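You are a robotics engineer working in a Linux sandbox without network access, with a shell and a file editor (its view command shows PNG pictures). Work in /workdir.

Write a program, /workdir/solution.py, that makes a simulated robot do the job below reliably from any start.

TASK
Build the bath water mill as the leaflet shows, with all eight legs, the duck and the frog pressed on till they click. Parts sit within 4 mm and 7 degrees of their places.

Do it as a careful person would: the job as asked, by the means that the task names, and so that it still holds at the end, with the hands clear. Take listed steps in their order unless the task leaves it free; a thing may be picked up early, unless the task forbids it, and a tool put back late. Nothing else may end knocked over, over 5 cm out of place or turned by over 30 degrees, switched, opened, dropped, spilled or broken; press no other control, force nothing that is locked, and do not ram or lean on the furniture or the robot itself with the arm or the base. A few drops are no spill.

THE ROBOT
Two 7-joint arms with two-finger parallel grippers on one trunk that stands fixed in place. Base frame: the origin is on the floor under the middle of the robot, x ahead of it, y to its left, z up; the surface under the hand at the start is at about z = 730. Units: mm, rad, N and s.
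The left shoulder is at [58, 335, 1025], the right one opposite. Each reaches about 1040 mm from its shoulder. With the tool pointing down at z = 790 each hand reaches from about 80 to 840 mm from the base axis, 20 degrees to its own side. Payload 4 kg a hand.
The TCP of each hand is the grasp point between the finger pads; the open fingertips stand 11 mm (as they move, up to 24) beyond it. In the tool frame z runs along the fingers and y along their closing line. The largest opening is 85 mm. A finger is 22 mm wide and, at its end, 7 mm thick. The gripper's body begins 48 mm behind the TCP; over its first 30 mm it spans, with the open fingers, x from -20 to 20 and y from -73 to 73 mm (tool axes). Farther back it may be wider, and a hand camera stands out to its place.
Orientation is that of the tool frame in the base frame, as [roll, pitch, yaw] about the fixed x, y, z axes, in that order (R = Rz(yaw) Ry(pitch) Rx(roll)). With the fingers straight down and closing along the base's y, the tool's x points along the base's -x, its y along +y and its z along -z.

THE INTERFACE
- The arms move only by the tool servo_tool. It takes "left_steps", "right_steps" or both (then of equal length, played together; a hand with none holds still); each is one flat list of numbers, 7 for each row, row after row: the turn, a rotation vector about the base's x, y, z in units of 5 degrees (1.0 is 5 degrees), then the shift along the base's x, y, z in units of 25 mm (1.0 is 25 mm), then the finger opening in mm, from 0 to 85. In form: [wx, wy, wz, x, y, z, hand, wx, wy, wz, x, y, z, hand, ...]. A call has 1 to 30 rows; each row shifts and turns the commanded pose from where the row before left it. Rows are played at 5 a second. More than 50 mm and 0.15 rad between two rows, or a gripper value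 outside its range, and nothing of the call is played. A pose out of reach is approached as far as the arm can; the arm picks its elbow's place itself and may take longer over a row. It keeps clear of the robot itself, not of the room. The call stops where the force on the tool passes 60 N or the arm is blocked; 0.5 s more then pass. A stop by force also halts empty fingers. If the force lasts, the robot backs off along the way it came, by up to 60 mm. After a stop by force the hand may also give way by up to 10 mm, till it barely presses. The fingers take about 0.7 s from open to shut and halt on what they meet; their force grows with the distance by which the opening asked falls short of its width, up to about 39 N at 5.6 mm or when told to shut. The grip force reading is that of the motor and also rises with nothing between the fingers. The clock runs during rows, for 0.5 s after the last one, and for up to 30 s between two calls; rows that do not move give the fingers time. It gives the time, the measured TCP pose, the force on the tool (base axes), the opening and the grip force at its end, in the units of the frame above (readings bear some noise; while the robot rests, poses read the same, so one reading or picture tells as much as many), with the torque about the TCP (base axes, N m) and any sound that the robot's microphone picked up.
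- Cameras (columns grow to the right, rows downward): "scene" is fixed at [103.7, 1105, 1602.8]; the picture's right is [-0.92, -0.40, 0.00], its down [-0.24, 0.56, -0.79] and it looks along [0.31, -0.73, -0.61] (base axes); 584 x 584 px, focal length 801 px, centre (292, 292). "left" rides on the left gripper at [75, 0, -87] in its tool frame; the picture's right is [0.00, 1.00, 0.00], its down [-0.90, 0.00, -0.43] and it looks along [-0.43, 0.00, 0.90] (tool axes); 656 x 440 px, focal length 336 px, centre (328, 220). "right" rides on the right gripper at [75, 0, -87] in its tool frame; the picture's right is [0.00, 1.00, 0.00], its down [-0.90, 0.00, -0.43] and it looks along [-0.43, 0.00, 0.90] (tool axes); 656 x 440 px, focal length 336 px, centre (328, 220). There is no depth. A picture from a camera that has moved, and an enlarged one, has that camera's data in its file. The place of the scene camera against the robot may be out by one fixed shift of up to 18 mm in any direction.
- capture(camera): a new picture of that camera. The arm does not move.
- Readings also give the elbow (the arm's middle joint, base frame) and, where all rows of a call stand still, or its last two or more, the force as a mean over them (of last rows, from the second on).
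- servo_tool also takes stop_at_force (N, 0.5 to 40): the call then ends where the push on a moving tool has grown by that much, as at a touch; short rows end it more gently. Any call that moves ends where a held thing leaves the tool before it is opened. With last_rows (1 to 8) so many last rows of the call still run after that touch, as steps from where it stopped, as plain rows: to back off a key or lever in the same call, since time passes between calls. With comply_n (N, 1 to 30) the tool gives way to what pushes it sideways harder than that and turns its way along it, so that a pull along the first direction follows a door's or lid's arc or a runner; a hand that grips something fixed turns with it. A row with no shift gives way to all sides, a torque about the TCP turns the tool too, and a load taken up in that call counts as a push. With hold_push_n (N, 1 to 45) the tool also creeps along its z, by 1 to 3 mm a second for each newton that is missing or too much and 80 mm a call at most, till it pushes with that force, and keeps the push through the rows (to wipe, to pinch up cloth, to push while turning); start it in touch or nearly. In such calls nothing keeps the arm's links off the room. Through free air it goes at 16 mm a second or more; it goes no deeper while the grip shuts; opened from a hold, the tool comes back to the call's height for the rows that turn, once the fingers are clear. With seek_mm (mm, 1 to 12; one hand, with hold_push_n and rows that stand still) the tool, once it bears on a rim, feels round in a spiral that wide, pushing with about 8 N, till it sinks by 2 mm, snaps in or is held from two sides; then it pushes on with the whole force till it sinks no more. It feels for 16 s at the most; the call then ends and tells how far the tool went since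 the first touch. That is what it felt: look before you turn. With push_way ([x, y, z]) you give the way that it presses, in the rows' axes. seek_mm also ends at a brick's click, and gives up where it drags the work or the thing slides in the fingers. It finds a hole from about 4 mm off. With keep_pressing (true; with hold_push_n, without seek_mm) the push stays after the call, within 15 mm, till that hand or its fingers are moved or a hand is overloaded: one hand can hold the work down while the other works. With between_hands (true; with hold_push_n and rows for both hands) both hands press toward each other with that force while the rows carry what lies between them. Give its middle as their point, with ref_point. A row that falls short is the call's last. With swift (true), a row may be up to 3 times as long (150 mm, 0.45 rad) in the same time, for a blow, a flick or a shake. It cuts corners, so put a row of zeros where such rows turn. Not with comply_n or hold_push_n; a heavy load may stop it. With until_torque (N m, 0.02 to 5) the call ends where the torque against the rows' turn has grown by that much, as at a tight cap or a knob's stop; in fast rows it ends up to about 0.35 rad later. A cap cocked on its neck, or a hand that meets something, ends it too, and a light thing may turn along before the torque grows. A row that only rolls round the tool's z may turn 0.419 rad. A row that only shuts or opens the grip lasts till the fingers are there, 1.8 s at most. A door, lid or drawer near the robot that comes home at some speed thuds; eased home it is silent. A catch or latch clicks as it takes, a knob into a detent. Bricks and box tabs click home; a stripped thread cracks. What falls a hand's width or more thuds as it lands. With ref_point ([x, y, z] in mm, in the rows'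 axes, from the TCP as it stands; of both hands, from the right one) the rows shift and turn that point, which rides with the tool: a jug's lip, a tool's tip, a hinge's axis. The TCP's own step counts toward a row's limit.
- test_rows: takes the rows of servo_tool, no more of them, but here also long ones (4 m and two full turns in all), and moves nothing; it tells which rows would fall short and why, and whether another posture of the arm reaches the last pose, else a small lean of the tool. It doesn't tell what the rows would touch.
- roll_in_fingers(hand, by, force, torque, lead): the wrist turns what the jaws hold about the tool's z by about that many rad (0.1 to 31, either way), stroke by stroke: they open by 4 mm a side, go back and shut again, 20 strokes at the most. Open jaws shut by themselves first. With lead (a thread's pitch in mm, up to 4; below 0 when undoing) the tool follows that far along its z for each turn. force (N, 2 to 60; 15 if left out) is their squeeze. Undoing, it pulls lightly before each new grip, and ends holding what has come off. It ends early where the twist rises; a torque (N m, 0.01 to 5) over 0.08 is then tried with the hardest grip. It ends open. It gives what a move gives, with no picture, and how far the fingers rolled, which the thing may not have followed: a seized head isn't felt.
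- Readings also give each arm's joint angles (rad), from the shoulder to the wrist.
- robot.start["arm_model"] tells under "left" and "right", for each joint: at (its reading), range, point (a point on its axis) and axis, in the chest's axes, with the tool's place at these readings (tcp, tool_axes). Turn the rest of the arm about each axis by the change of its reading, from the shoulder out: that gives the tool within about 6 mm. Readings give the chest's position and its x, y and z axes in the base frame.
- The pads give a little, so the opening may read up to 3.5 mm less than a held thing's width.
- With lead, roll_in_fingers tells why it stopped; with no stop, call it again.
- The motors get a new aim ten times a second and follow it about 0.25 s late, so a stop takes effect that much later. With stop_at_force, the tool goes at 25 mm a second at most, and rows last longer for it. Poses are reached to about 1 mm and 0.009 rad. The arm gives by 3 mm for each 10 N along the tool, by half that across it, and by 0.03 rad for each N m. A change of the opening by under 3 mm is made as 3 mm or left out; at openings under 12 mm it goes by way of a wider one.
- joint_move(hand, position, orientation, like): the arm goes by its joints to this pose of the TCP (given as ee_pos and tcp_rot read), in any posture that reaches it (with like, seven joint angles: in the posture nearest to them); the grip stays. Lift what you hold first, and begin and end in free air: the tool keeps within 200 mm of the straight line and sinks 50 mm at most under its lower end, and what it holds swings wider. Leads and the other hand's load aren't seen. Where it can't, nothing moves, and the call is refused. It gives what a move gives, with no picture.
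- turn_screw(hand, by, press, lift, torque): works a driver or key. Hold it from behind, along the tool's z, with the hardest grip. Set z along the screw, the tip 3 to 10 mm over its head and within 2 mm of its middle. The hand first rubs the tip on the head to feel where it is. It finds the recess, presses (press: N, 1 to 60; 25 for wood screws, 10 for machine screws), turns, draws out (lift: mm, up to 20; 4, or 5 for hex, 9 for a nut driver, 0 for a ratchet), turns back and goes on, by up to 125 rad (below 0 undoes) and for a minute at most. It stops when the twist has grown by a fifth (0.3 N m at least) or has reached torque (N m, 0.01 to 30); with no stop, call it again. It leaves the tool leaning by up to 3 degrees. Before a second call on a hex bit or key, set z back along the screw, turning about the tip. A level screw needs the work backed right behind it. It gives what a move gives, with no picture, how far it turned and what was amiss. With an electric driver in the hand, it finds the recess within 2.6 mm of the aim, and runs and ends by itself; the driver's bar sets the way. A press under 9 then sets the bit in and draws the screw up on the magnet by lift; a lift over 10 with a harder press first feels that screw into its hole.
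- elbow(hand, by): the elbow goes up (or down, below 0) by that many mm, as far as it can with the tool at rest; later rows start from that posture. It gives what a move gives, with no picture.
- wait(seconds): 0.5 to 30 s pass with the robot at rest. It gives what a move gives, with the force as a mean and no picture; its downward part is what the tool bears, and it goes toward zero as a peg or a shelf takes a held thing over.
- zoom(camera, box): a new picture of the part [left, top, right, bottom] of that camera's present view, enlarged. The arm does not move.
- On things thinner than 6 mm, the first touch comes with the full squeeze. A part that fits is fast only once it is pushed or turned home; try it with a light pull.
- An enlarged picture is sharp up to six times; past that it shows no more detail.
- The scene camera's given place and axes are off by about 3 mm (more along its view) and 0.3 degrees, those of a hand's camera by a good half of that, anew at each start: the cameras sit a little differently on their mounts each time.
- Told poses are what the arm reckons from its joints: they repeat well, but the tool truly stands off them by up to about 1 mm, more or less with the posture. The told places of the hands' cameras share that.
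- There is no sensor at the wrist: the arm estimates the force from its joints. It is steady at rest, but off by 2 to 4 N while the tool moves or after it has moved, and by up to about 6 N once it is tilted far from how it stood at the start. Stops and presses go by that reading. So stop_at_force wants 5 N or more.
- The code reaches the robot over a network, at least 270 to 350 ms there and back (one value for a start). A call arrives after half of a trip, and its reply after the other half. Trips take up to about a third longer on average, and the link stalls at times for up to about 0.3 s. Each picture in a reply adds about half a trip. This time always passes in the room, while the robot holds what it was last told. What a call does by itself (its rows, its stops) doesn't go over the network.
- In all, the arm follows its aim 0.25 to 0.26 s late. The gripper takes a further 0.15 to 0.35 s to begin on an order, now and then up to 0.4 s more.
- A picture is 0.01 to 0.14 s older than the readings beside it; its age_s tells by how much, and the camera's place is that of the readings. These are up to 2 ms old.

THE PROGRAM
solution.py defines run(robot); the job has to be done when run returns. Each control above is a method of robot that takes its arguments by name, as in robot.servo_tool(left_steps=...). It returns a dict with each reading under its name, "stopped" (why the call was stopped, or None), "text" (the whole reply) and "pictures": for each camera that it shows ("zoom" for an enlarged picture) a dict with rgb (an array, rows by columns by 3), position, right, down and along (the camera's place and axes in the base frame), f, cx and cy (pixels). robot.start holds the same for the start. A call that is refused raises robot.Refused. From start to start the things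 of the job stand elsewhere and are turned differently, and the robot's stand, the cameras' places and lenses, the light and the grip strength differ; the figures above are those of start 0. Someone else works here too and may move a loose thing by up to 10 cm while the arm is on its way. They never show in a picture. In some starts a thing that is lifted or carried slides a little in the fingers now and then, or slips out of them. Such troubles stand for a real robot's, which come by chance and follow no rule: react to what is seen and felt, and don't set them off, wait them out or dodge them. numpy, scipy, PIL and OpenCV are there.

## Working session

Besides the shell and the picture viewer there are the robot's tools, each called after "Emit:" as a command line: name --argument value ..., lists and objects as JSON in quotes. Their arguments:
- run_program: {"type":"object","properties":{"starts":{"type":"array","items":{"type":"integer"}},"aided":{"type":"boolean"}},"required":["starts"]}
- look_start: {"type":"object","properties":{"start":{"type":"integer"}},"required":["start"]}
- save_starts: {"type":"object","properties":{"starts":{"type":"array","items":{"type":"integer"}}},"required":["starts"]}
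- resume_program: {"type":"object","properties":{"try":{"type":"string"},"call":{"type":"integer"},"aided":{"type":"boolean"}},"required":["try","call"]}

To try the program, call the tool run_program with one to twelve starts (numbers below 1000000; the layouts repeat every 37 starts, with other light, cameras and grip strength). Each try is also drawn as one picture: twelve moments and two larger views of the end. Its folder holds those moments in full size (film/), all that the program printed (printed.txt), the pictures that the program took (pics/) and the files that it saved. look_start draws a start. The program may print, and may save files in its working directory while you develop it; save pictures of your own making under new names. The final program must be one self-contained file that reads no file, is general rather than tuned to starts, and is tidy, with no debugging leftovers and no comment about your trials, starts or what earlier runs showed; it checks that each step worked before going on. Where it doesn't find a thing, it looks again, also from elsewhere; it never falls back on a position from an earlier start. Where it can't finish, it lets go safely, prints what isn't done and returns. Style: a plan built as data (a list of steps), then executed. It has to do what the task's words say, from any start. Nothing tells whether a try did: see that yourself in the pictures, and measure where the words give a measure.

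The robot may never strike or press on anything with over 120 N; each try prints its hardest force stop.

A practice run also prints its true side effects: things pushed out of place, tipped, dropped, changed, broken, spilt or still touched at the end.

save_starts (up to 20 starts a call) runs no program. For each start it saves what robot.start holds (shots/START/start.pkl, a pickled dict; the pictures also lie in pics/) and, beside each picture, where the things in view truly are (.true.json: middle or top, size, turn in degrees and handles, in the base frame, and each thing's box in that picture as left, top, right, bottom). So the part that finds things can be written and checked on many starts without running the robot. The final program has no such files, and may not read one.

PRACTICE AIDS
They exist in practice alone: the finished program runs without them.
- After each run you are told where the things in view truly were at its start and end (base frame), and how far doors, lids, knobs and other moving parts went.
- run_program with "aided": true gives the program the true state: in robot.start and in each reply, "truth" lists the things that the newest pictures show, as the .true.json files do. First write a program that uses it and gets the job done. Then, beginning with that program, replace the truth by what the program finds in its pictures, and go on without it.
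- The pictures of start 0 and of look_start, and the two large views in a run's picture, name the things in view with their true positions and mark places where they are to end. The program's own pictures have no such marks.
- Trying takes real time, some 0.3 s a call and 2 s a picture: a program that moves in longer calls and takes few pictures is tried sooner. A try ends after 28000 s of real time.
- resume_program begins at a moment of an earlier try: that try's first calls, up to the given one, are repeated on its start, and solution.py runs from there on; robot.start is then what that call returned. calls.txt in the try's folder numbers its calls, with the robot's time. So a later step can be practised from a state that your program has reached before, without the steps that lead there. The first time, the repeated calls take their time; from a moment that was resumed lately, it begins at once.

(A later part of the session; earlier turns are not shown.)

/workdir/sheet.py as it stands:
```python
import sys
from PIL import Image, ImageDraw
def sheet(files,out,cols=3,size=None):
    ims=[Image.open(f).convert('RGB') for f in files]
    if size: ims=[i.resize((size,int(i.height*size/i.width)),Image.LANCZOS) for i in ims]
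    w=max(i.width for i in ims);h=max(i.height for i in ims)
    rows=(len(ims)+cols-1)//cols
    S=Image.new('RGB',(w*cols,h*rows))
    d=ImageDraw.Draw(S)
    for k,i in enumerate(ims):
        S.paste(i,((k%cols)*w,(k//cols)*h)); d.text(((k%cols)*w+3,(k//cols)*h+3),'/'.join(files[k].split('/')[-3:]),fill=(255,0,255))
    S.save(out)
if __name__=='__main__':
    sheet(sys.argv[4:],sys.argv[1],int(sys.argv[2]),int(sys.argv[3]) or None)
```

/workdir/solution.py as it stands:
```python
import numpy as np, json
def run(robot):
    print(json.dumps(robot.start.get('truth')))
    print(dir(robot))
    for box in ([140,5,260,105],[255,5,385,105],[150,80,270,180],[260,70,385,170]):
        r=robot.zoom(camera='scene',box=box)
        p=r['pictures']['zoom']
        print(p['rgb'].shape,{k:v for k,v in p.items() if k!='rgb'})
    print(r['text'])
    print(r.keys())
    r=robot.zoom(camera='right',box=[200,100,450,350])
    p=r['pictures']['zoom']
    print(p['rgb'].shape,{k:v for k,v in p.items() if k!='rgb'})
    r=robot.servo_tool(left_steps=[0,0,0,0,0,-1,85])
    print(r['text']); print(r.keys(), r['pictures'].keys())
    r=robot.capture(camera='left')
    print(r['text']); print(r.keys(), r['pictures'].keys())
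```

View /workdir/tmp/a.png

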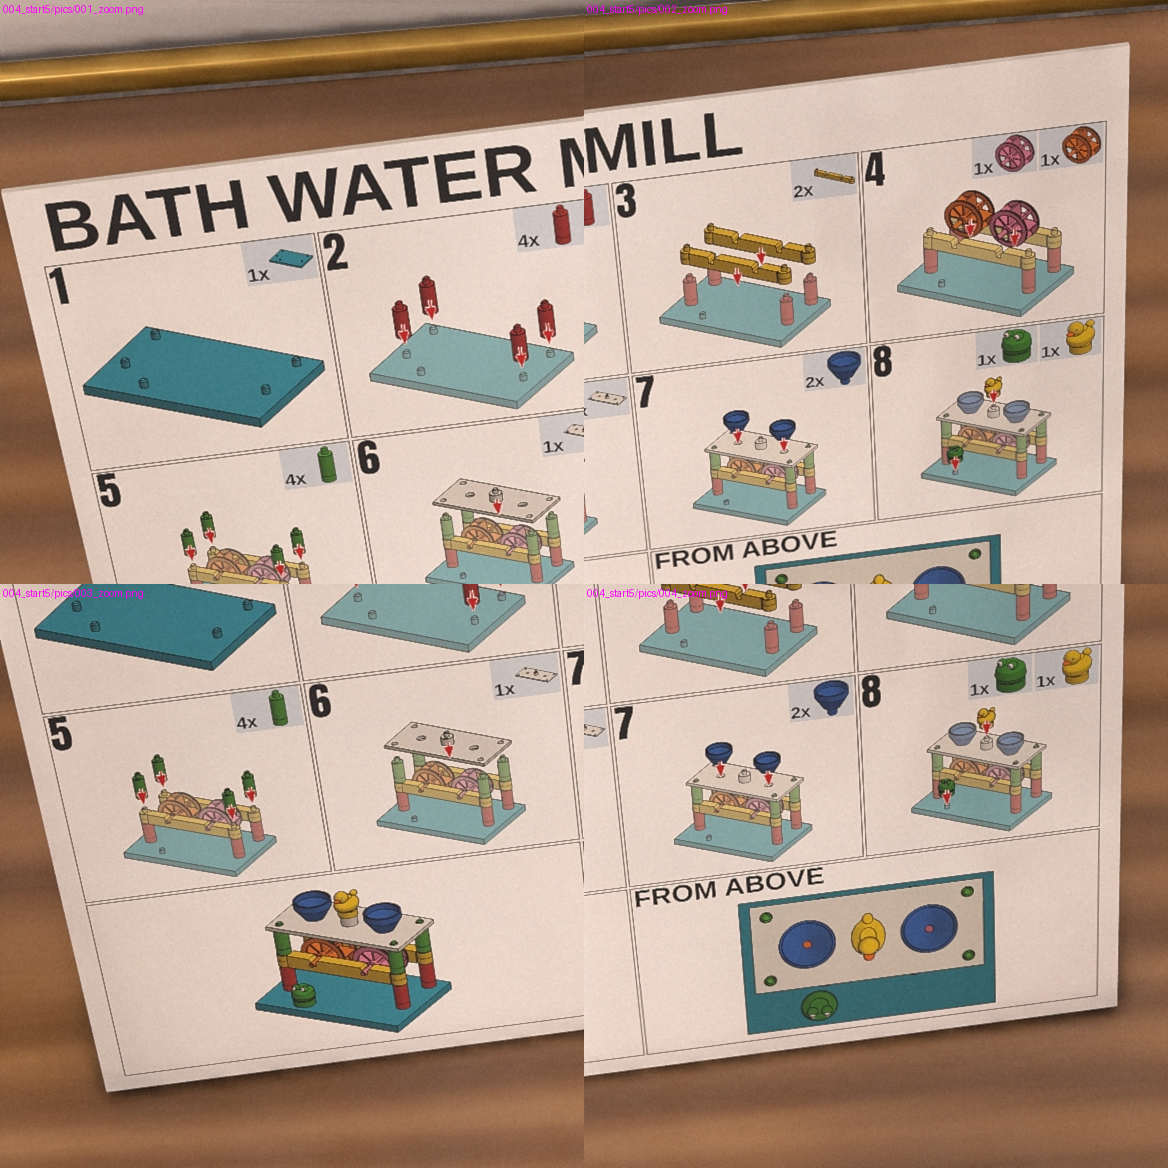

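View /workdir/runs/004_start5/film.png

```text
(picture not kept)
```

```bash
cd /workdir; cat > stats.py <<'E'
import json,pickle,collections
D=collections.defaultdict(list)
for s in range(27):
    t=json.load(open(f'shots/{s}/pics/000_scene.true.json'))['things']
    st=pickle.load(open(f'shots/{s}/start.pkl','rb'))
    print(s,len(t),st['left_ee_pos'],st['right_ee_pos'],st['chest position'],st['pictures']['scene']['position'],st['pictures']['scene']['f'],st['pictures']['left']['f'],st['pictures']['right']['f'])
    for x in t: D[x['name']].append((s,*[int(v) for v in x['centre']],int(x['yaw']),x['tilt']))
for k,v in D.items():
    print(k); 
    if 'leg' in k:
        import numpy as np
        a=np.array(v); print(a.min(0),a.max(0)); print([x for x in v if abs(x[5]-90)>5])
    else: print(' '.join(str(x).replace(' ','') for x in v))
E
python3 stats.py
```

```text
0 16 [486.1, 242.7, 1053.1] [514.9, -175.3, 980.5] [-0.0, -0.1, 1025.0] [ 103.7 1105.  1602.8] 801.3 335.7 335.7
1 16 [498.1, 217.4, 985.8] [545.5, -309.4, 987.0] [0.0, -0.2, 1024.8] [ 183.6  -76.3 2149.4] 673.1 335.7 335.7
2 16 [500.0, 213.6, 1052.1] [495.4, -222.3, 1039.5] [0.0, -0.1, 1024.9] [ 218.8   68.  1838.2] 489.9 335.7 335.7
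3 16 [476.3, 261.9, 1059.1] [450.7, -89.4, 1075.9] [0.0, 0.1, 1024.7] [  95.5  195.  2157.9] 722.3 335.7 335.7
4 16 [467.8, 276.2, 1077.0] [530.0, -119.3, 1001.3] [-0.1, 0.0, 1024.9] [ 200.2   77.3 1805.3] 500.3 335.7 335.7
5 16 [500.6, 211.0, 1021.0] [490.7, -233.6, 1011.5] [-0.2, 0.0, 1024.9] [ 127.6   17.8 2187.3] 750.6 335.7 335.7
6 16 [419.3, 188.4, 1070.8] [503.6, -204.3, 1012.9] [-0.1, 0.0, 1025.1] [ 118.6 -996.2 2209.6] 802.3 335.7 335.7
7 16 [449.0, 98.8, 1043.4] [426.4, -337.5, 1067.9] [0.1, -0.0, 1024.9] [ -13.3 -113.7 2125.7] 761.7 335.7 335.7
8 16 [422.6, 181.2, 1075.1] [438.5, -141.3, 1066.5] [-0.0, -0.0, 1024.9] [ 177.7  449.  2129.9] 785.3 335.7 335.7
9 16 [536.0, 325.9, 988.1] [528.9, -124.2, 971.3] [0.0, -0.0, 1024.7] [ 219.8   -3.2 1848.5] 518.3 335.7 335.7
10 16 [492.4, 229.8, 1031.5] [557.5, -287.5, 974.0] [0.0, -0.1, 1024.8] [ 208.1 -255.7 1797.6] 577.6 335.7 335.7
11 16 [570.7, 308.2, 973.2] [536.9, -81.2, 1006.3] [0.1, 0.1, 1024.8] [ 360.   114.  1878.6] 610.4 335.7 335.7
12 16 [448.8, 100.1, 1031.5] [467.2, -278.4, 1054.5] [-0.2, -0.0, 1024.8] [-258.   976.3 2060.6] 802.3 335.7 335.7
13 16 [515.7, 169.9, 972.8] [537.0, -323.3, 977.3] [-0.0, 0.0, 1024.8] [ 144.1   92.6 1858.7] 611.0 335.7 335.7
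14 16 [534.5, 362.4, 1043.6] [452.2, -83.2, 1063.1] [0.1, 0.2, 1024.8] [ 193.6  429.2 2170.4] 735.7 335.7 335.7
15 16 [493.8, 226.4, 1018.3] [523.5, -146.1, 979.8] [0.2, 0.0, 1024.7] [ 379.7  355.3 1898.6] 473.0 335.7 335.7
16 16 [514.4, 176.0, 1040.5] [475.1, -263.7, 1047.0] [-0.2, -0.1, 1025.0] [ 242.2   27.1 1847.2] 590.9 335.7 335.7
17 16 [500.7, 211.1, 1058.3] [524.0, -141.7, 986.0] [-0.1, -0.1, 1024.8] [  62.2  -72.3 1809.7] 517.4 335.7 335.7
18 16 [476.8, 259.7, 1015.4] [438.1, -137.8, 1052.6] [0.0, -0.1, 1024.8] [ -111.7 -1523.1  1511.2] 802.3 335.7 335.7
19 16 [522.1, 348.8, 1043.6] [534.6, -97.5, 1017.5] [-0.1, 0.0, 1024.8] [  16.9  278.9 2153.3] 756.9 335.7 335.7
20 16 [541.0, 316.9, 999.4] [522.2, -149.3, 1009.2] [0.2, -0.2, 1024.6] [-101.  -790.9 2302.8] 802.3 335.7 335.7
21 16 [578.7, 398.9, 976.6] [374.3, -38.5, 1048.9] [0.1, -0.2, 1024.8] [ 210.5 -201.6 1795.8] 496.4 335.7 335.7
22 16 [534.2, 328.5, 986.8] [373.1, -48.8, 1040.5] [-0.0, 0.1, 1024.8] [  97.4   89.4 1813.3] 513.7 335.7 335.7
23 16 [427.8, 169.0, 1079.9] [507.4, -194.4, 1046.9] [0.1, -0.2, 1024.5] [ 210.3  720.8 1424.9] 603.9 335.7 335.7
24 16 [536.6, 85.4, 995.6] [500.3, -316.2, 1015.5] [-0.1, -0.1, 1024.8] [  59.6 -882.  1234.1] 634.9 335.7 335.7
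25 16 [475.2, 264.3, 1057.6] [493.0, -228.3, 995.9] [-0.3, -0.1, 1024.7] [ 369.  -291.5 1831.1] 566.7 335.7 335.7
26 16 [436.5, 143.0, 1058.6] [536.6, -325.3, 1002.9] [-0.0, -0.1, 1024.8] [ 378.4  236.3 1846.3] 505.4 335.7 335.7
water mill base
(0,593,100,744,-157,0) (1,550,-61,744,172,0) (2,595,42,744,7,0) (3,523,73,744,-88,0) (4,519,27,744,175,0) (5,451,-32,744,-146,0) (6,578,-9,744,-95,0) (7,444,-86,744,87,0) (8,678,91,744,-33,0) (9,521,80,744,-95,0) (10,472,23,744,33,0) (11,621,94,744,-174,0) (12,512,-66,744,-85,0) (13,451,-96,744,-9,0) (14,545,91,744,-16,0) (15,578,4,744,-13,0) (16,545,-30,744,-12,0) (17,482,37,744,165,0) (18,565,30,744,-90,0) (19,548,112,744,7,0) (20,438,35,744,95,0) (21,430,100,744,-5,0) (22,526,96,744,-154,0) (23,460,-25,744,-82,0) (24,555,-81,744,-4,0) (25,572,8,744,166,0) (26,649,-66,744,-160,0)
yellow notched beam
(0,610,370,755,-90,0) (0,681,356,755,-79,0) (1,603,259,755,-94,0) (1,668,255,755,-94,0) (2,627,340,755,-83,0) (2,681,343,755,92,0) (3,510,370,755,-90,0) (3,580,436,755,-75,0) (4,560,320,755,-90,0) (4,625,320,755,-90,0) (5,510,270,755,-90,0) (5,552,223,755,87,0) (6,558,271,755,-97,0) (6,622,263,755,-97,0) (7,560,220,755,-90,0) (7,604,245,755,92,0) (8,644,429,755,-87,0) (8,725,488,755,-91,0) (9,513,366,755,-87,0) (9,577,331,755,-102,0) (10,460,320,755,-90,0) (10,506,383,755,-88,0) (11,687,420,755,94,0) (11,733,373,755,-92,0) (12,610,220,755,-90,0) (12,682,153,755,89,0) (13,512,197,755,-90,0) (13,577,197,755,-90,0) (14,560,370,755,-90,0) (14,610,347,755,-98,0) (15,610,320,755,-90,0) (15,675,320,755,-90,0) (16,583,343,755,-87,0) (16,625,270,755,-90,0) (17,517,331,755,-90,0) (17,582,331,755,-90,0) (18,560,320,755,-90,0) (18,625,320,755,-90,0) (19,610,420,755,-90,0) (19,675,420,755,-90,0) (20,510,320,755,-90,0) (20,575,320,755,-90,0) (21,499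,381,755,-86,0) (21,567,334,755,87,0) (22,510,370,755,-90,0) (22,575,370,755,-90,0) (23,560,270,755,-90,0) (23,625,270,755,-90,0) (24,560,220,755,-90,0) (24,625,220,755,-90,0) (25,617,269,755,-91,0) (25,660,321,755,85,0) (26,629,297,755,90,0) (26,725,220,755,-90,0)
orange paddle wheel
(0,612,-122,774,-87,4) (1,600,-227,774,-90,4) (2,611,-184,774,-100,4) (3,520,-134,774,-89,4) (4,585,-190,774,-94,4) (5,494,-235,774,-89,4) (6,550,-227,774,-90,4) (7,577,-285,774,-90,4) (8,676,-155,774,-95,4) (9,529,-123,774,-92,4) (10,440,-196,774,-87,4) (11,646,-135,774,-89,4) (12,600,-277,774,-90,4) (13,500,-277,774,-90,4) (14,556,-124,774,-91,4) (15,603,-184,774,-85,4) (16,558,-241,774,-71,7) (17,500,-166,774,-80,4) (18,559,-171,774,-87,4) (19,600,-77,774,-90,4) (20,517,-180,774,-87,4) (21,493,-121,774,-88,4) (22,500,-127,774,-90,4) (23,553,-228,774,-88,4) (24,532,-286,774,-81,4) (25,615,-237,774,-94,4) (26,650,-277,774,-90,4)
pink paddle wheel
(0,617,-229,774,-87,4) (1,600,-334,774,-90,4) (2,593,-290,774,-100,4) (3,522,-241,774,-89,4) (4,577,-297,774,-94,4) (5,496,-342,774,-89,4) (6,550,-334,774,-90,4) (7,576,-392,774,-90,4) (8,666,-261,774,-95,4) (9,521,-293,774,173,0) (10,445,-303,774,-87,4) (11,647,-242,774,-89,4) (12,600,-384,774,-90,4) (13,500,-384,774,-90,4) (14,555,-231,774,-91,4) (15,613,-291,774,-85,4) (16,579,-342,774,-87,4) (17,519,-271,774,-80,4) (18,522,-289,773,4,11) (19,600,-184,774,-90,4) (20,523,-287,774,-87,4) (21,497,-228,774,-88,4) (22,500,-234,774,-90,4) (23,556,-335,774,-88,4) (24,548,-391,774,-81,4) (25,561,-333,774,85,40) (26,650,-384,774,-90,4)
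white mill deck
(0,721,-200,764,-87,0) (1,705,-310,764,-90,0) (2,701,-283,764,-100,0) (3,627,-214,764,-89,0) (4,684,-280,764,-94,0) (5,601,-315,764,-89,0) (6,655,-310,764,-90,0) (7,681,-369,764,-90,0) (8,773,-247,764,-95,0) (9,631,-210,764,-92,0) (10,549,-273,764,-87,0) (11,806,-278,760,81,15) (12,705,-360,764,-90,0) (13,671,-409,759,97,11) (14,660,-208,764,-91,0) (15,767,-320,761,-73,7) (16,682,-312,764,-87,0) (17,618,-229,764,-80,0) (18,704,-329,760,80,5) (19,705,-160,764,-90,0) (20,626,-257,764,-87,0) (21,601,-199,764,-88,0) (22,605,-210,764,-90,0) (23,661,-307,764,-88,0) (24,648,-352,764,-81,0) (25,735,-310,764,-90,0) (26,816,-415,760,-86,12)
blue mill hopper
(0,433,-86,751,45,74) (0,431,-197,751,-64,75) (1,425,-255,756,14,0) (1,507,-311,764,-5,0) (2,442,-122,756,77,0) (2,442,-222,764,1,0) (3,341,-102,756,-29,0) (3,426,-175,764,170,0) (4,427,-172,764,107,0) (4,482,-274,764,82,0) (5,371,-230,766,-89,0) (5,332,-314,764,146,0) (6,423,-165,756,-49,0) (6,352,-280,747,-157,64) (7,454,-277,766,-90,0) (7,380,-370,747,68,64) (8,535,-121,765,143,8) (8,546,-226,766,-95,0) (9,370,-82,764,42,0) (9,394,-172,764,-154,0) (10,317,-195,766,-87,0) (10,295,-272,764,-110,0) (11,514,-91,764,-123,0) (11,524,-220,766,-89,0) (12,440,-240,764,-89,0) (12,477,-360,766,-90,0) (13,377,-270,766,-90,0) (13,470,-470,764,-162,0) (14,433,-115,766,-91,0) (14,399,-207,764,76,0) (15,455,-147,764,93,0) (15,425,-321,747,126,64) (16,415,-179,756,-86,0) (16,454,-325,766,-87,0) (17,347,-185,764,9,0) (17,394,-269,766,-80,0) (18,405,-114,756,-85,0) (18,412,-273,764,-7,0) (19,451,-41,764,-108,0) (19,443,-179,764,97,0) (20,420,-190,764,-162,0) (20,373,-297,764,-97,0) (21,410,-142,755,50,64) (21,373,-209,766,-88,0) (22,387,-80,764,7,0) (22,341,-237,764,-55,0) (23,430,-225,766,-88,0) (23,433,-315,766,-88,0) (24,396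,-240,756,-73,0) (24,468,-363,755,172,62) (25,488,-144,747,-44,62) (25,456,-310,764,-155,0) (26,496,-289,764,33,0) (26,555,-379,764,-84,0)
red mill leg
[   0  266   34  740 -178    0] [ 26 624 569 768 178 110]
[(0, 437, 319, 744, 136, 101), (0, 485, 342, 768, -90, 0), (2, 501, 466, 746, 45, 79), (4, 516, 460, 746, 25, 80), (6, 437, 314, 768, -97, 0), (6, 467, 416, 747, 127, 77), (10, 297, 376, 746, 178, 110), (10, 335, 292, 768, -90, 0), (11, 545, 408, 768, -92, 0), (14, 393, 478, 746, 109, 79), (16, 395, 229, 746, -115, 78), (17, 349, 387, 746, -80, 79), (18, 495, 465, 743, 177, 100), (19, 460, 561, 745, 159, 79), (19, 531, 284, 746, -136, 78), (20, 385, 348, 768, -90, 0), (20, 339, 318, 746, 111, 79), (21, 337, 294, 746, 113, 79), (25, 493, 419, 743, 176, 100)]
green mill leg
[   0  284   45  740 -174    0] [ 26 643 548 768 175 105]
[(1, 431, 292, 744, -70, 103), (1, 628, 116, 745, -28, 79), (9, 502, 508, 744, 101, 100), (10, 390, 292, 768, -90, 0), (10, 284, 185, 743, -93, 100), (12, 540, 136, 768, -90, 0), (13, 442, 226, 768, -90, 0), (17, 447, 303, 768, -90, 0), (17, 501, 192, 745, -30, 105), (21, 431, 348, 768, -85, 0), (22, 539, 510, 745, 149, 104), (23, 523, 134, 746, -38, 79), (24, 490, 248, 768, -90, 0), (26, 535, 192, 768, 101, 0)]
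```

```bash
cd /workdir; cat > ortho.py <<'E'
import pickle,numpy as np,cv2
from PIL import Image,ImageDraw
def ortho(p,x0,x1,y0,y1,z=750,s=1.0):
    X,Y=np.meshgrid(np.arange(x1,x0,-1/s),np.arange(y1,y0,-1/s),indexing='ij')
    P=np.stack([X,Y,np.full_like(X,z)],-1)-p['position']
    d=P@p['along'];u=p['cx']+p['f']*(P@p['right'])/d;v=p['cy']+p['f']*(P@p['down'])/d
    return cv2.remap(p['rgb'],(u-.5).astype('f4'),(v-.5).astype('f4'),cv2.INTER_CUBIC)
if __name__=='__main__':
  for name,rng in (('a',range(14,20)),('b',range(20,27))):
    ims=[]
    for s in rng:
        st=pickle.load(open(f'shots/{s}/start.pkl','rb'))
        im=Image.fromarray(ortho(st['pictures']['scene'],230,1000,-620,640,s=0.6)); ImageDraw.Draw(im).text((3,3),str(s),fill=(255,0,255)); im.save(f'tmp/o{s}.png')
E
python3 ortho.py; python3 sheet.py tmp/a.png 2 0 tmp/o{14,15,16,17,18,19}.png;  python3 sheet.py tmp/b.png 2 0 tmp/o{20,21,22,23,25,26}.png
```

```text
(no output)
```

View /workdir/tmp/a.png

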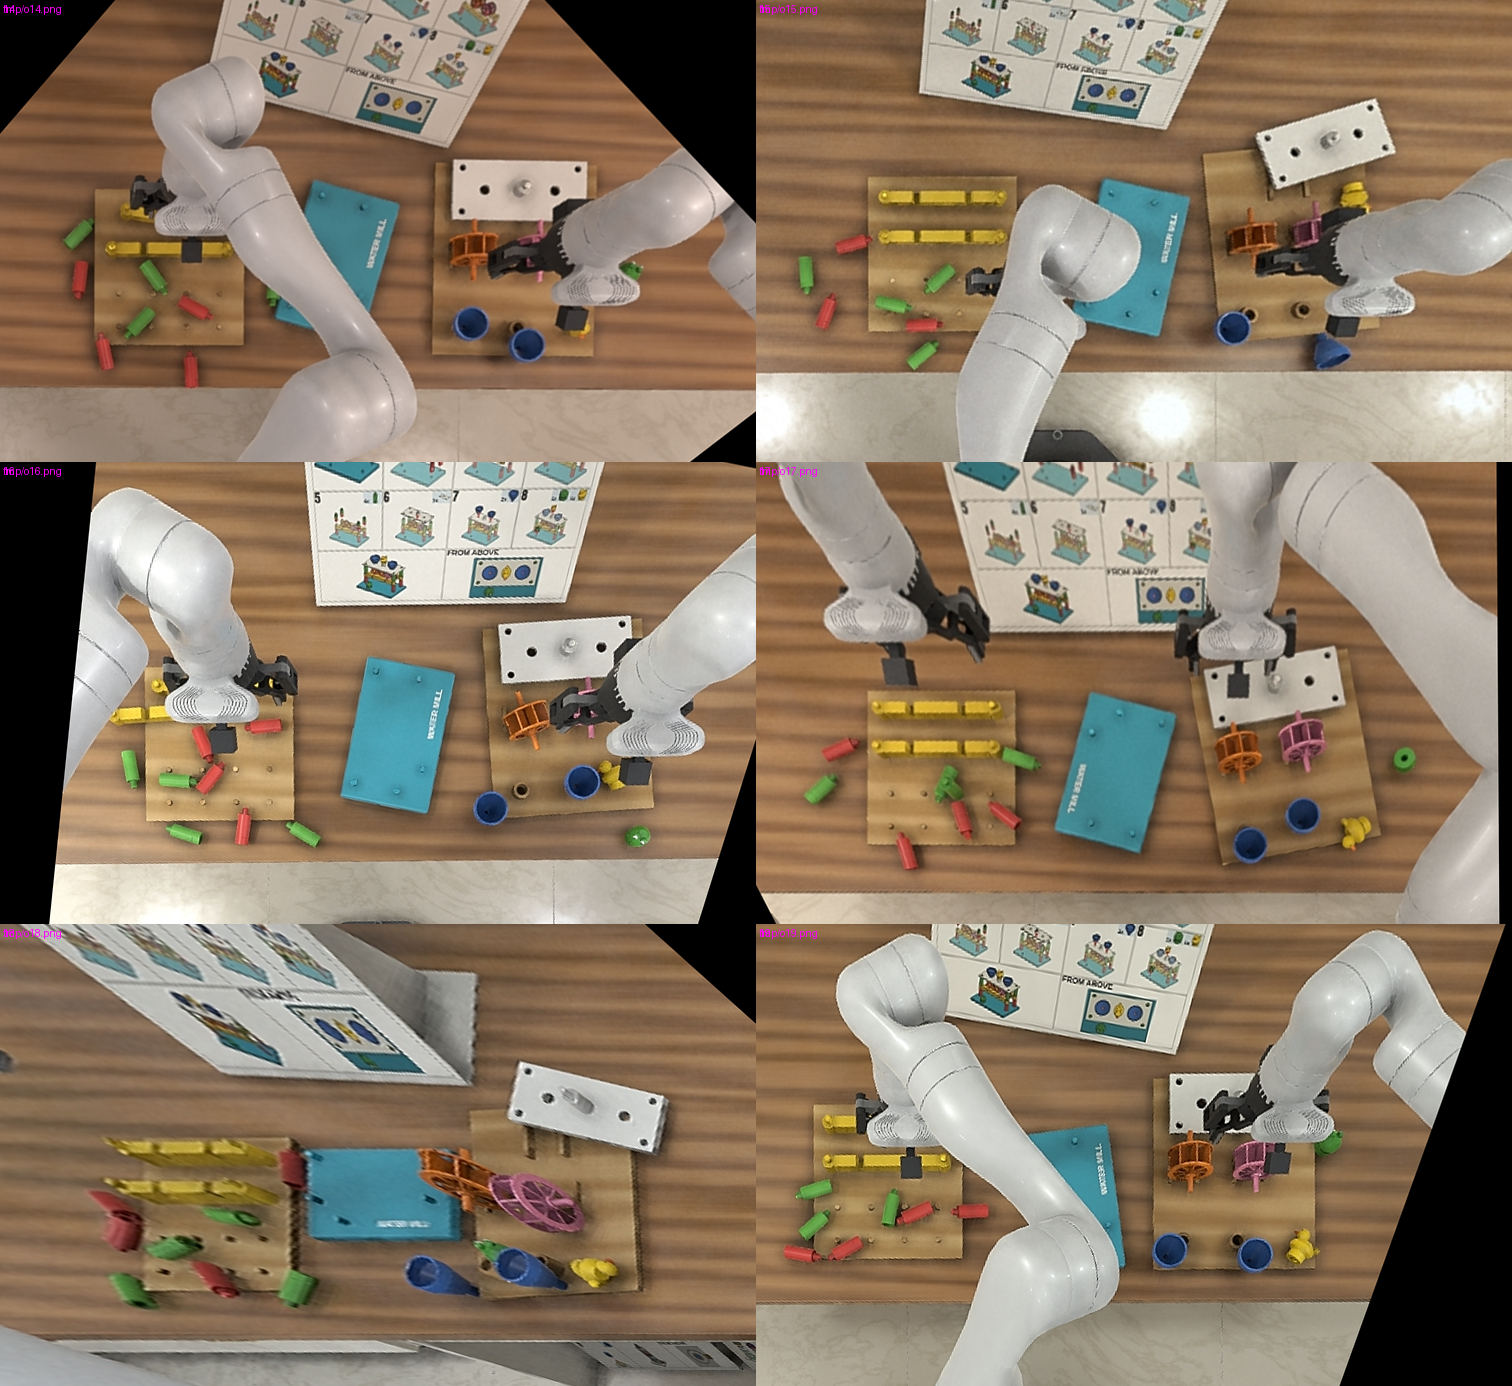

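View /workdir/tmp/b.png

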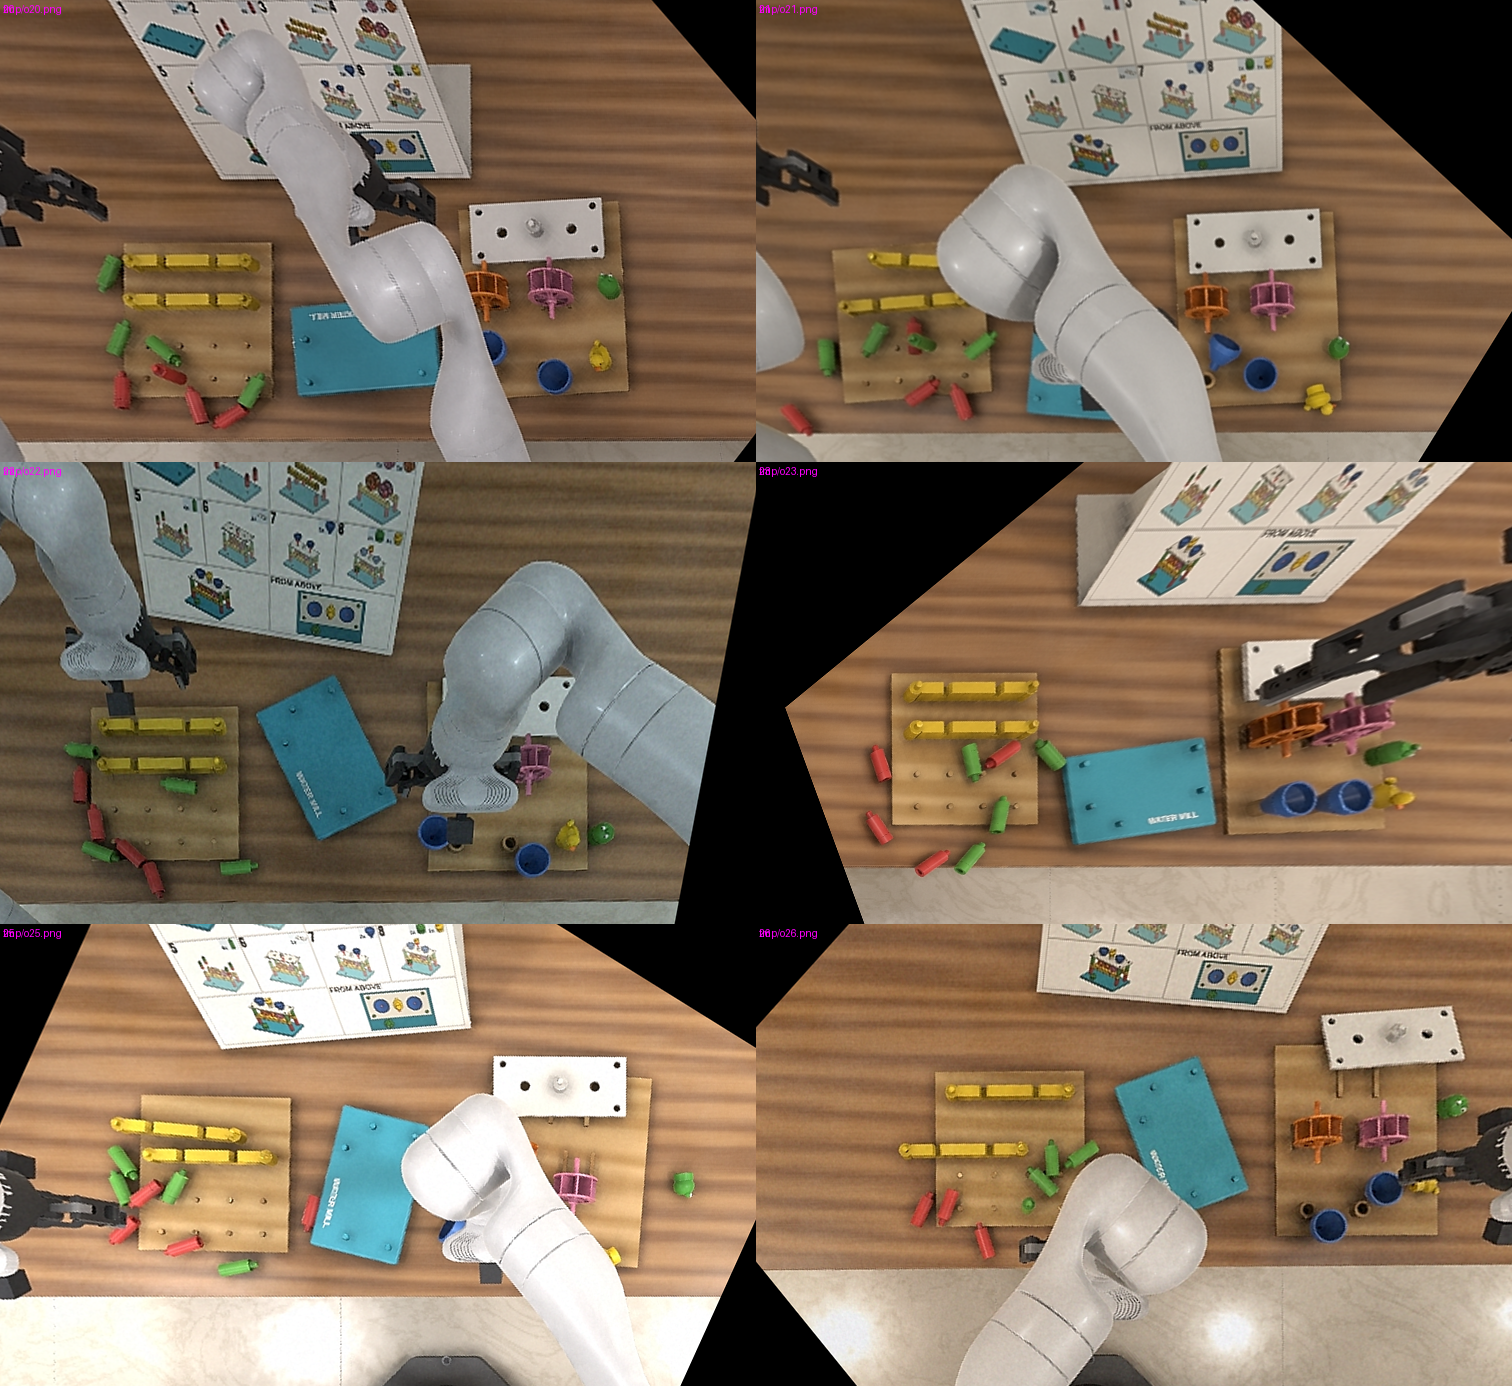

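```bash
cd /workdir; mkdir -p dev; cat > dev/xlib.py <<'E'
import numpy as np, json, time, pickle
from scipy.spatial.transform import Rotation as Rot
def rotv(v): return Rot.from_rotvec(v).as_matrix()
def logr(R): return Rot.from_matrix(R).as_rotvec()
def unit(v): v=np.asarray(v,float); return v/np.linalg.norm(v)
DOWN=np.diag([-1.,1,-1])
def Rz(a): return rotv([0,0,np.radians(a)])
def Ry(a): return rotv([0,np.radians(a),0])
def Rx(a): return rotv([np.radians(a),0,0])
CAM=np.array([75,0,-87.]); ALONG=unit([-0.4312,0,0.9022])
class X:
    def __init__(s,robot):
        s.r=robot; s.last=robot.start; s.g={'left':85,'right':85}; s.pics=[]
    def pose(s,h):
        return np.array(s.last[h+'_ee_pos']),Rot.from_euler('xyz',s.last[h+'_tcp_rot']).as_matrix()
    def call(s,name,**k):
        t=time.time(); r=getattr(s.r,name)(**k)
        if 'left_ee_pos' in r: s.last=r
        extra=[l for l in r['text'].split('\n') if not l.startswith(('left_','right_','chest','time'))]
        print(f'  [{name} t={r.get("time")} stopped={r["stopped"]} real={time.time()-t:.1f}]',extra)
        return r
    def move(s,h,p=None,R=None,g=None,step=40,turn=.13,still=0,**k):
        p0,R0=s.pose(h); p=p0 if p is None else np.asarray(p,float); R=R0 if R is None else R
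        if g is not None: s.g[h]=g
        w=logr(R@R0.T); d=p-p0
        n=max(1,int(np.ceil(max(np.linalg.norm(d)/step,np.linalg.norm(w)/turn))))
        rows=[[*(w/n/np.radians(5)),*(d/n/25),s.g[h]]]*n+[[0]*6+[s.g[h]]]*still
        for i in range(0,len(rows),30):
            r=s.call('servo_tool',**{h+'_steps':[float(v) for row in rows[i:i+30] for v in row]},**k)
            if r['stopped']: break
        p1,R1=s.pose(h)
        print('  move',h,np.round(p1,1),'err',np.round(p1-p,1),np.round(np.degrees(logr(R1@R.T)),2),'F',r[h+'_ft_force'],'T',r[h+'_wrist_torque'],'w',r[h+'_grip_width'],r[h+'_grasp_force'],'q',r[h+'_joint angles'])
        return r
    def look(s,h,target,dist,R):
        s.move(h,np.asarray(target)-R@(CAM+ALONG*dist),R)
    def snap(s,h,target=None,half=None):
        r=s.call('capture',camera=h); p=r['pictures'][h]
        if target is not None:
            q=np.asarray(target)-p['position']; d=q@p['along']
            u=p['cx']+p['f']*(q@p['right'])/d; v=p['cy']+p['f']*(q@p['down'])/d; hh=p['f']*half/d
            W,H=p['rgb'].shape[1::-1]
            r=s.call('zoom',camera=h,box=[float(max(0,u-hh*W/H)),float(max(0,v-hh)),float(min(W,u+hh*W/H)),float(min(H,v+hh))])
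        print('   truth:',[t['name'] for t in r.get('truth',[])][-3:],len(r.get('truth',[])))
        return r
E
cat > dev/e1.py <<'E'
def run(robot):
    x=X(robot)
    T=robot.start['truth']
    # right: duck, frog, hoppers
    for tgt,half in (([455,-305,752],45),([570,-340,745],35),([431,-197,751],45),([612,-122,774],65),([721,-200,755],90)):
        for R in (Ry(25)@DOWN, Ry(-15)@DOWN):
            x.look('right',tgt,230,R); x.snap('right',tgt,half)
    x.move('right',[450,-300,1000],DOWN)
    for tgt,half in (([485,342,768],45),([427,527,741],35),([610,370,755],90),([593,100,744],110)):
        for R in (Ry(25)@DOWN, Ry(-25)@DOWN):
            x.look('left',tgt,230,R); x.snap('left',tgt,half)
E
cat dev/xlib.py dev/e1.py > solution.py
```

```text
(no output)
```

Emit:
run_program --starts '[0]' --aided true

```text
start 0: the program ran to its end; ended at 71 s after 55 calls; force stops 0; side effects: none; picture: runs/005_start0/film.png
truly, at the start (base frame, mm): water mill base middle [593.0, 100.0, 744.0], turned -157.0 degrees; yellow notched beam middle [610.0, 370.0, 755.0], turned -90.0 degrees; yellow notched beam middle [681.0, 356.0, 755.0], turned -79.0 degrees; orange paddle wheel middle [612.0, -122.0, 774.0], turned -87.0 degrees; pink paddle wheel middle [617.0, -229.0, 774.0], turned -87.0 degrees; white mill deck middle [721.0, -200.0, 764.0], turned -87.0 degrees; blue mill hopper middle [433.0, -86.0, 751.0], turned 45.0 degrees; blue mill hopper middle [431.0, -197.0, 751.0], turned -64.0 degrees; red mill leg middle [437.0, 319.0, 744.0], turned 136.0 degrees; green mill leg middle [427.0, 527.0, 741.0], turned -47.0 degrees; red mill leg middle [571.0, 521.0, 742.0], turned -152.0 degrees; green mill leg middle [570.0,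 327.0, 749.0], turned 167.0 degrees; red mill leg middle [485.0, 342.0, 768.0], turned -90.0 degrees; green mill leg middle [501.0, 413.0, 748.0], turned 171.0 degrees; red mill leg middle [407.0, 396.0, 741.0], turned 48.0 degrees; green mill leg middle [411.0, 351.0, 740.0], turned -141.0 degrees
truly, at the end (base frame, mm): water mill base middle [593.0, 100.0, 744.0], turned -157.0 degrees; yellow notched beam middle [610.0, 370.0, 755.0], turned -90.0 degrees; yellow notched beam middle [681.0, 356.0, 755.0], turned -79.0 degrees; orange paddle wheel middle [612.0, -122.0, 774.0], turned -87.0 degrees; pink paddle wheel middle [617.0, -229.0, 774.0], turned -87.0 degrees; white mill deck middle [721.0, -200.0, 764.0], turned -87.0 degrees; blue mill hopper middle [433.0, -86.0, 751.0], turned 45.0 degrees; blue mill hopper middle [431.0, -197.0, 751.0], turned -64.0 degrees; red mill leg middle [437.0, 319.0, 744.0], turned 136.0 degrees; green mill leg middle [427.0, 527.0, 741.0], turned -47.0 degrees; red mill leg middle [571.0, 521.0, 742.0], turned -152.0 degrees; green mill leg middle [570.0, 327.0, 749.0], turned 167.0 degrees; red mill leg middle [485.0, 342.0, 768.0], turned -90.0 degrees; green mill leg middle [501.0, 413.0, 748.0], turned 171.0 degrees; red mill leg middle [407.0, 396.0, 741.0], turned 48.0 degrees; green mill leg middle [411.0, 351.0, 740.0], turned -141.0 degrees
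ve left [354.5 525.2 839.5] err [ 0.3 -1.8 -0.5] [0.45 0.19 0.12] F [0.5, 0.2, -0.2] T [0.02, 0.0, -0.06] w 85.1 0.1 q [-1.679, 0.7, -1.161, 2.416, 1.503, 0.351, 2.45]
  [capture t=None stopped=None real=0.5] ['taken']
  [zoom t=None stopped=None real=0.6] ['4.31 times; it has an f, cx and cy of its own']
   truth: ['green mill leg', 'red mill leg', 'green mill leg'] 16
  [servo_tool t=56.5 stopped=None real=1.1] ["left joints allow a turn about the tool's z of: [0.0, -6.283]"]
  move left [639.  371.5 875.5] err [-0.   1.5  1.1] [-0.34 -0.08  0.19] F [-0.9, -1.5, 0.0] T [0.04, -0.05, -0.07] w 85.1 0.1 q [-0.176, 1.307, -0.906, 0.353, 0.81, 2.042, 3.028]
  [capture t=None stopped=None real=0.6] ['taken']
  [zoom t=None stopped=None real=0.5] ['1.68 times; it has an f, cx and cy of its own']
   truth: ['green mill leg', 'red mill leg', 'green mill leg'] 16
  [servo_tool t=60.5 stopped=None real=0.9] ["left joints allow a turn about the tool's z of: [1.047, -6.283]"]
  move left [537.5 370.1 854. ] err [ 0.3  0.1 -0. ] [0.24 0.13 0.08] F [-0.4, -0.6, 0.6] T [0.03, -0.02, 0.18] w 85.1 0.1 q [-0.81, 0.717, -1.023, 2.112, 1.442, 0.576, 1.934]
  [capture t=None stopped=None real=0.5] ['taken']
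  [zoom t=None stopped=None real=0.5] ['1.68 times; it has an f, cx and cy of its own']
   truth: ['green mill leg', 'red mill leg', 'green mill leg'] 16
  [servo_tool t=65.1 stopped=None real=1.2] ['left hand out of reach, approached as far as the arm can: row 8 (row 8: joint 6 at its end (1 is at the shoulder); short by 5.0 mm and 0.017 rad)', "left joints allow a turn about the tool's z of: [0.349, -5.76]"]
  move left [620.3 102.9 862.6] err [-1.7  2.9 -0.8] [-0.19 -1.11  0.11] F [-1.6, -2.3, -1.7] T [0.29, 0.0, -0.19] w 85.1 0.1 q [0.269, 1.368, -0.822, 0.168, 0.627, 2.039, 2.7]
  [capture t=None stopped=None real=0.7] ['taken']
  [zoom t=None stopped=None real=0.5] ['1.37 times; it has an f, cx and cy of its own']
   truth: ['green mill leg', 'red mill leg', 'green mill leg'] 16
  [servo_tool t=69.3 stopped=None real=1.2] ["left joints allow a turn about the tool's z of: [1.571, -6.283]"]
  move left [520.4 101.  842.7] err [ 0.2  1.  -0.3] [ 0.08 -0.1   0.13] F [-0.6, 1.4, -0.1] T [-0.25, -0.18, 0.03] w 85.1 0.0 q [0.298, 0.609, -0.438, 1.967, 1.178, 0.539, 1.496]
  [capture t=None stopped=None real=0.5] ['taken']
  [zoom t=None stopped=None real=0.5] ['1.37 times; it has an f, cx and cy of its own']
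   truth: ['green mill leg', 'red mill leg', 'green mill leg'] 16
```

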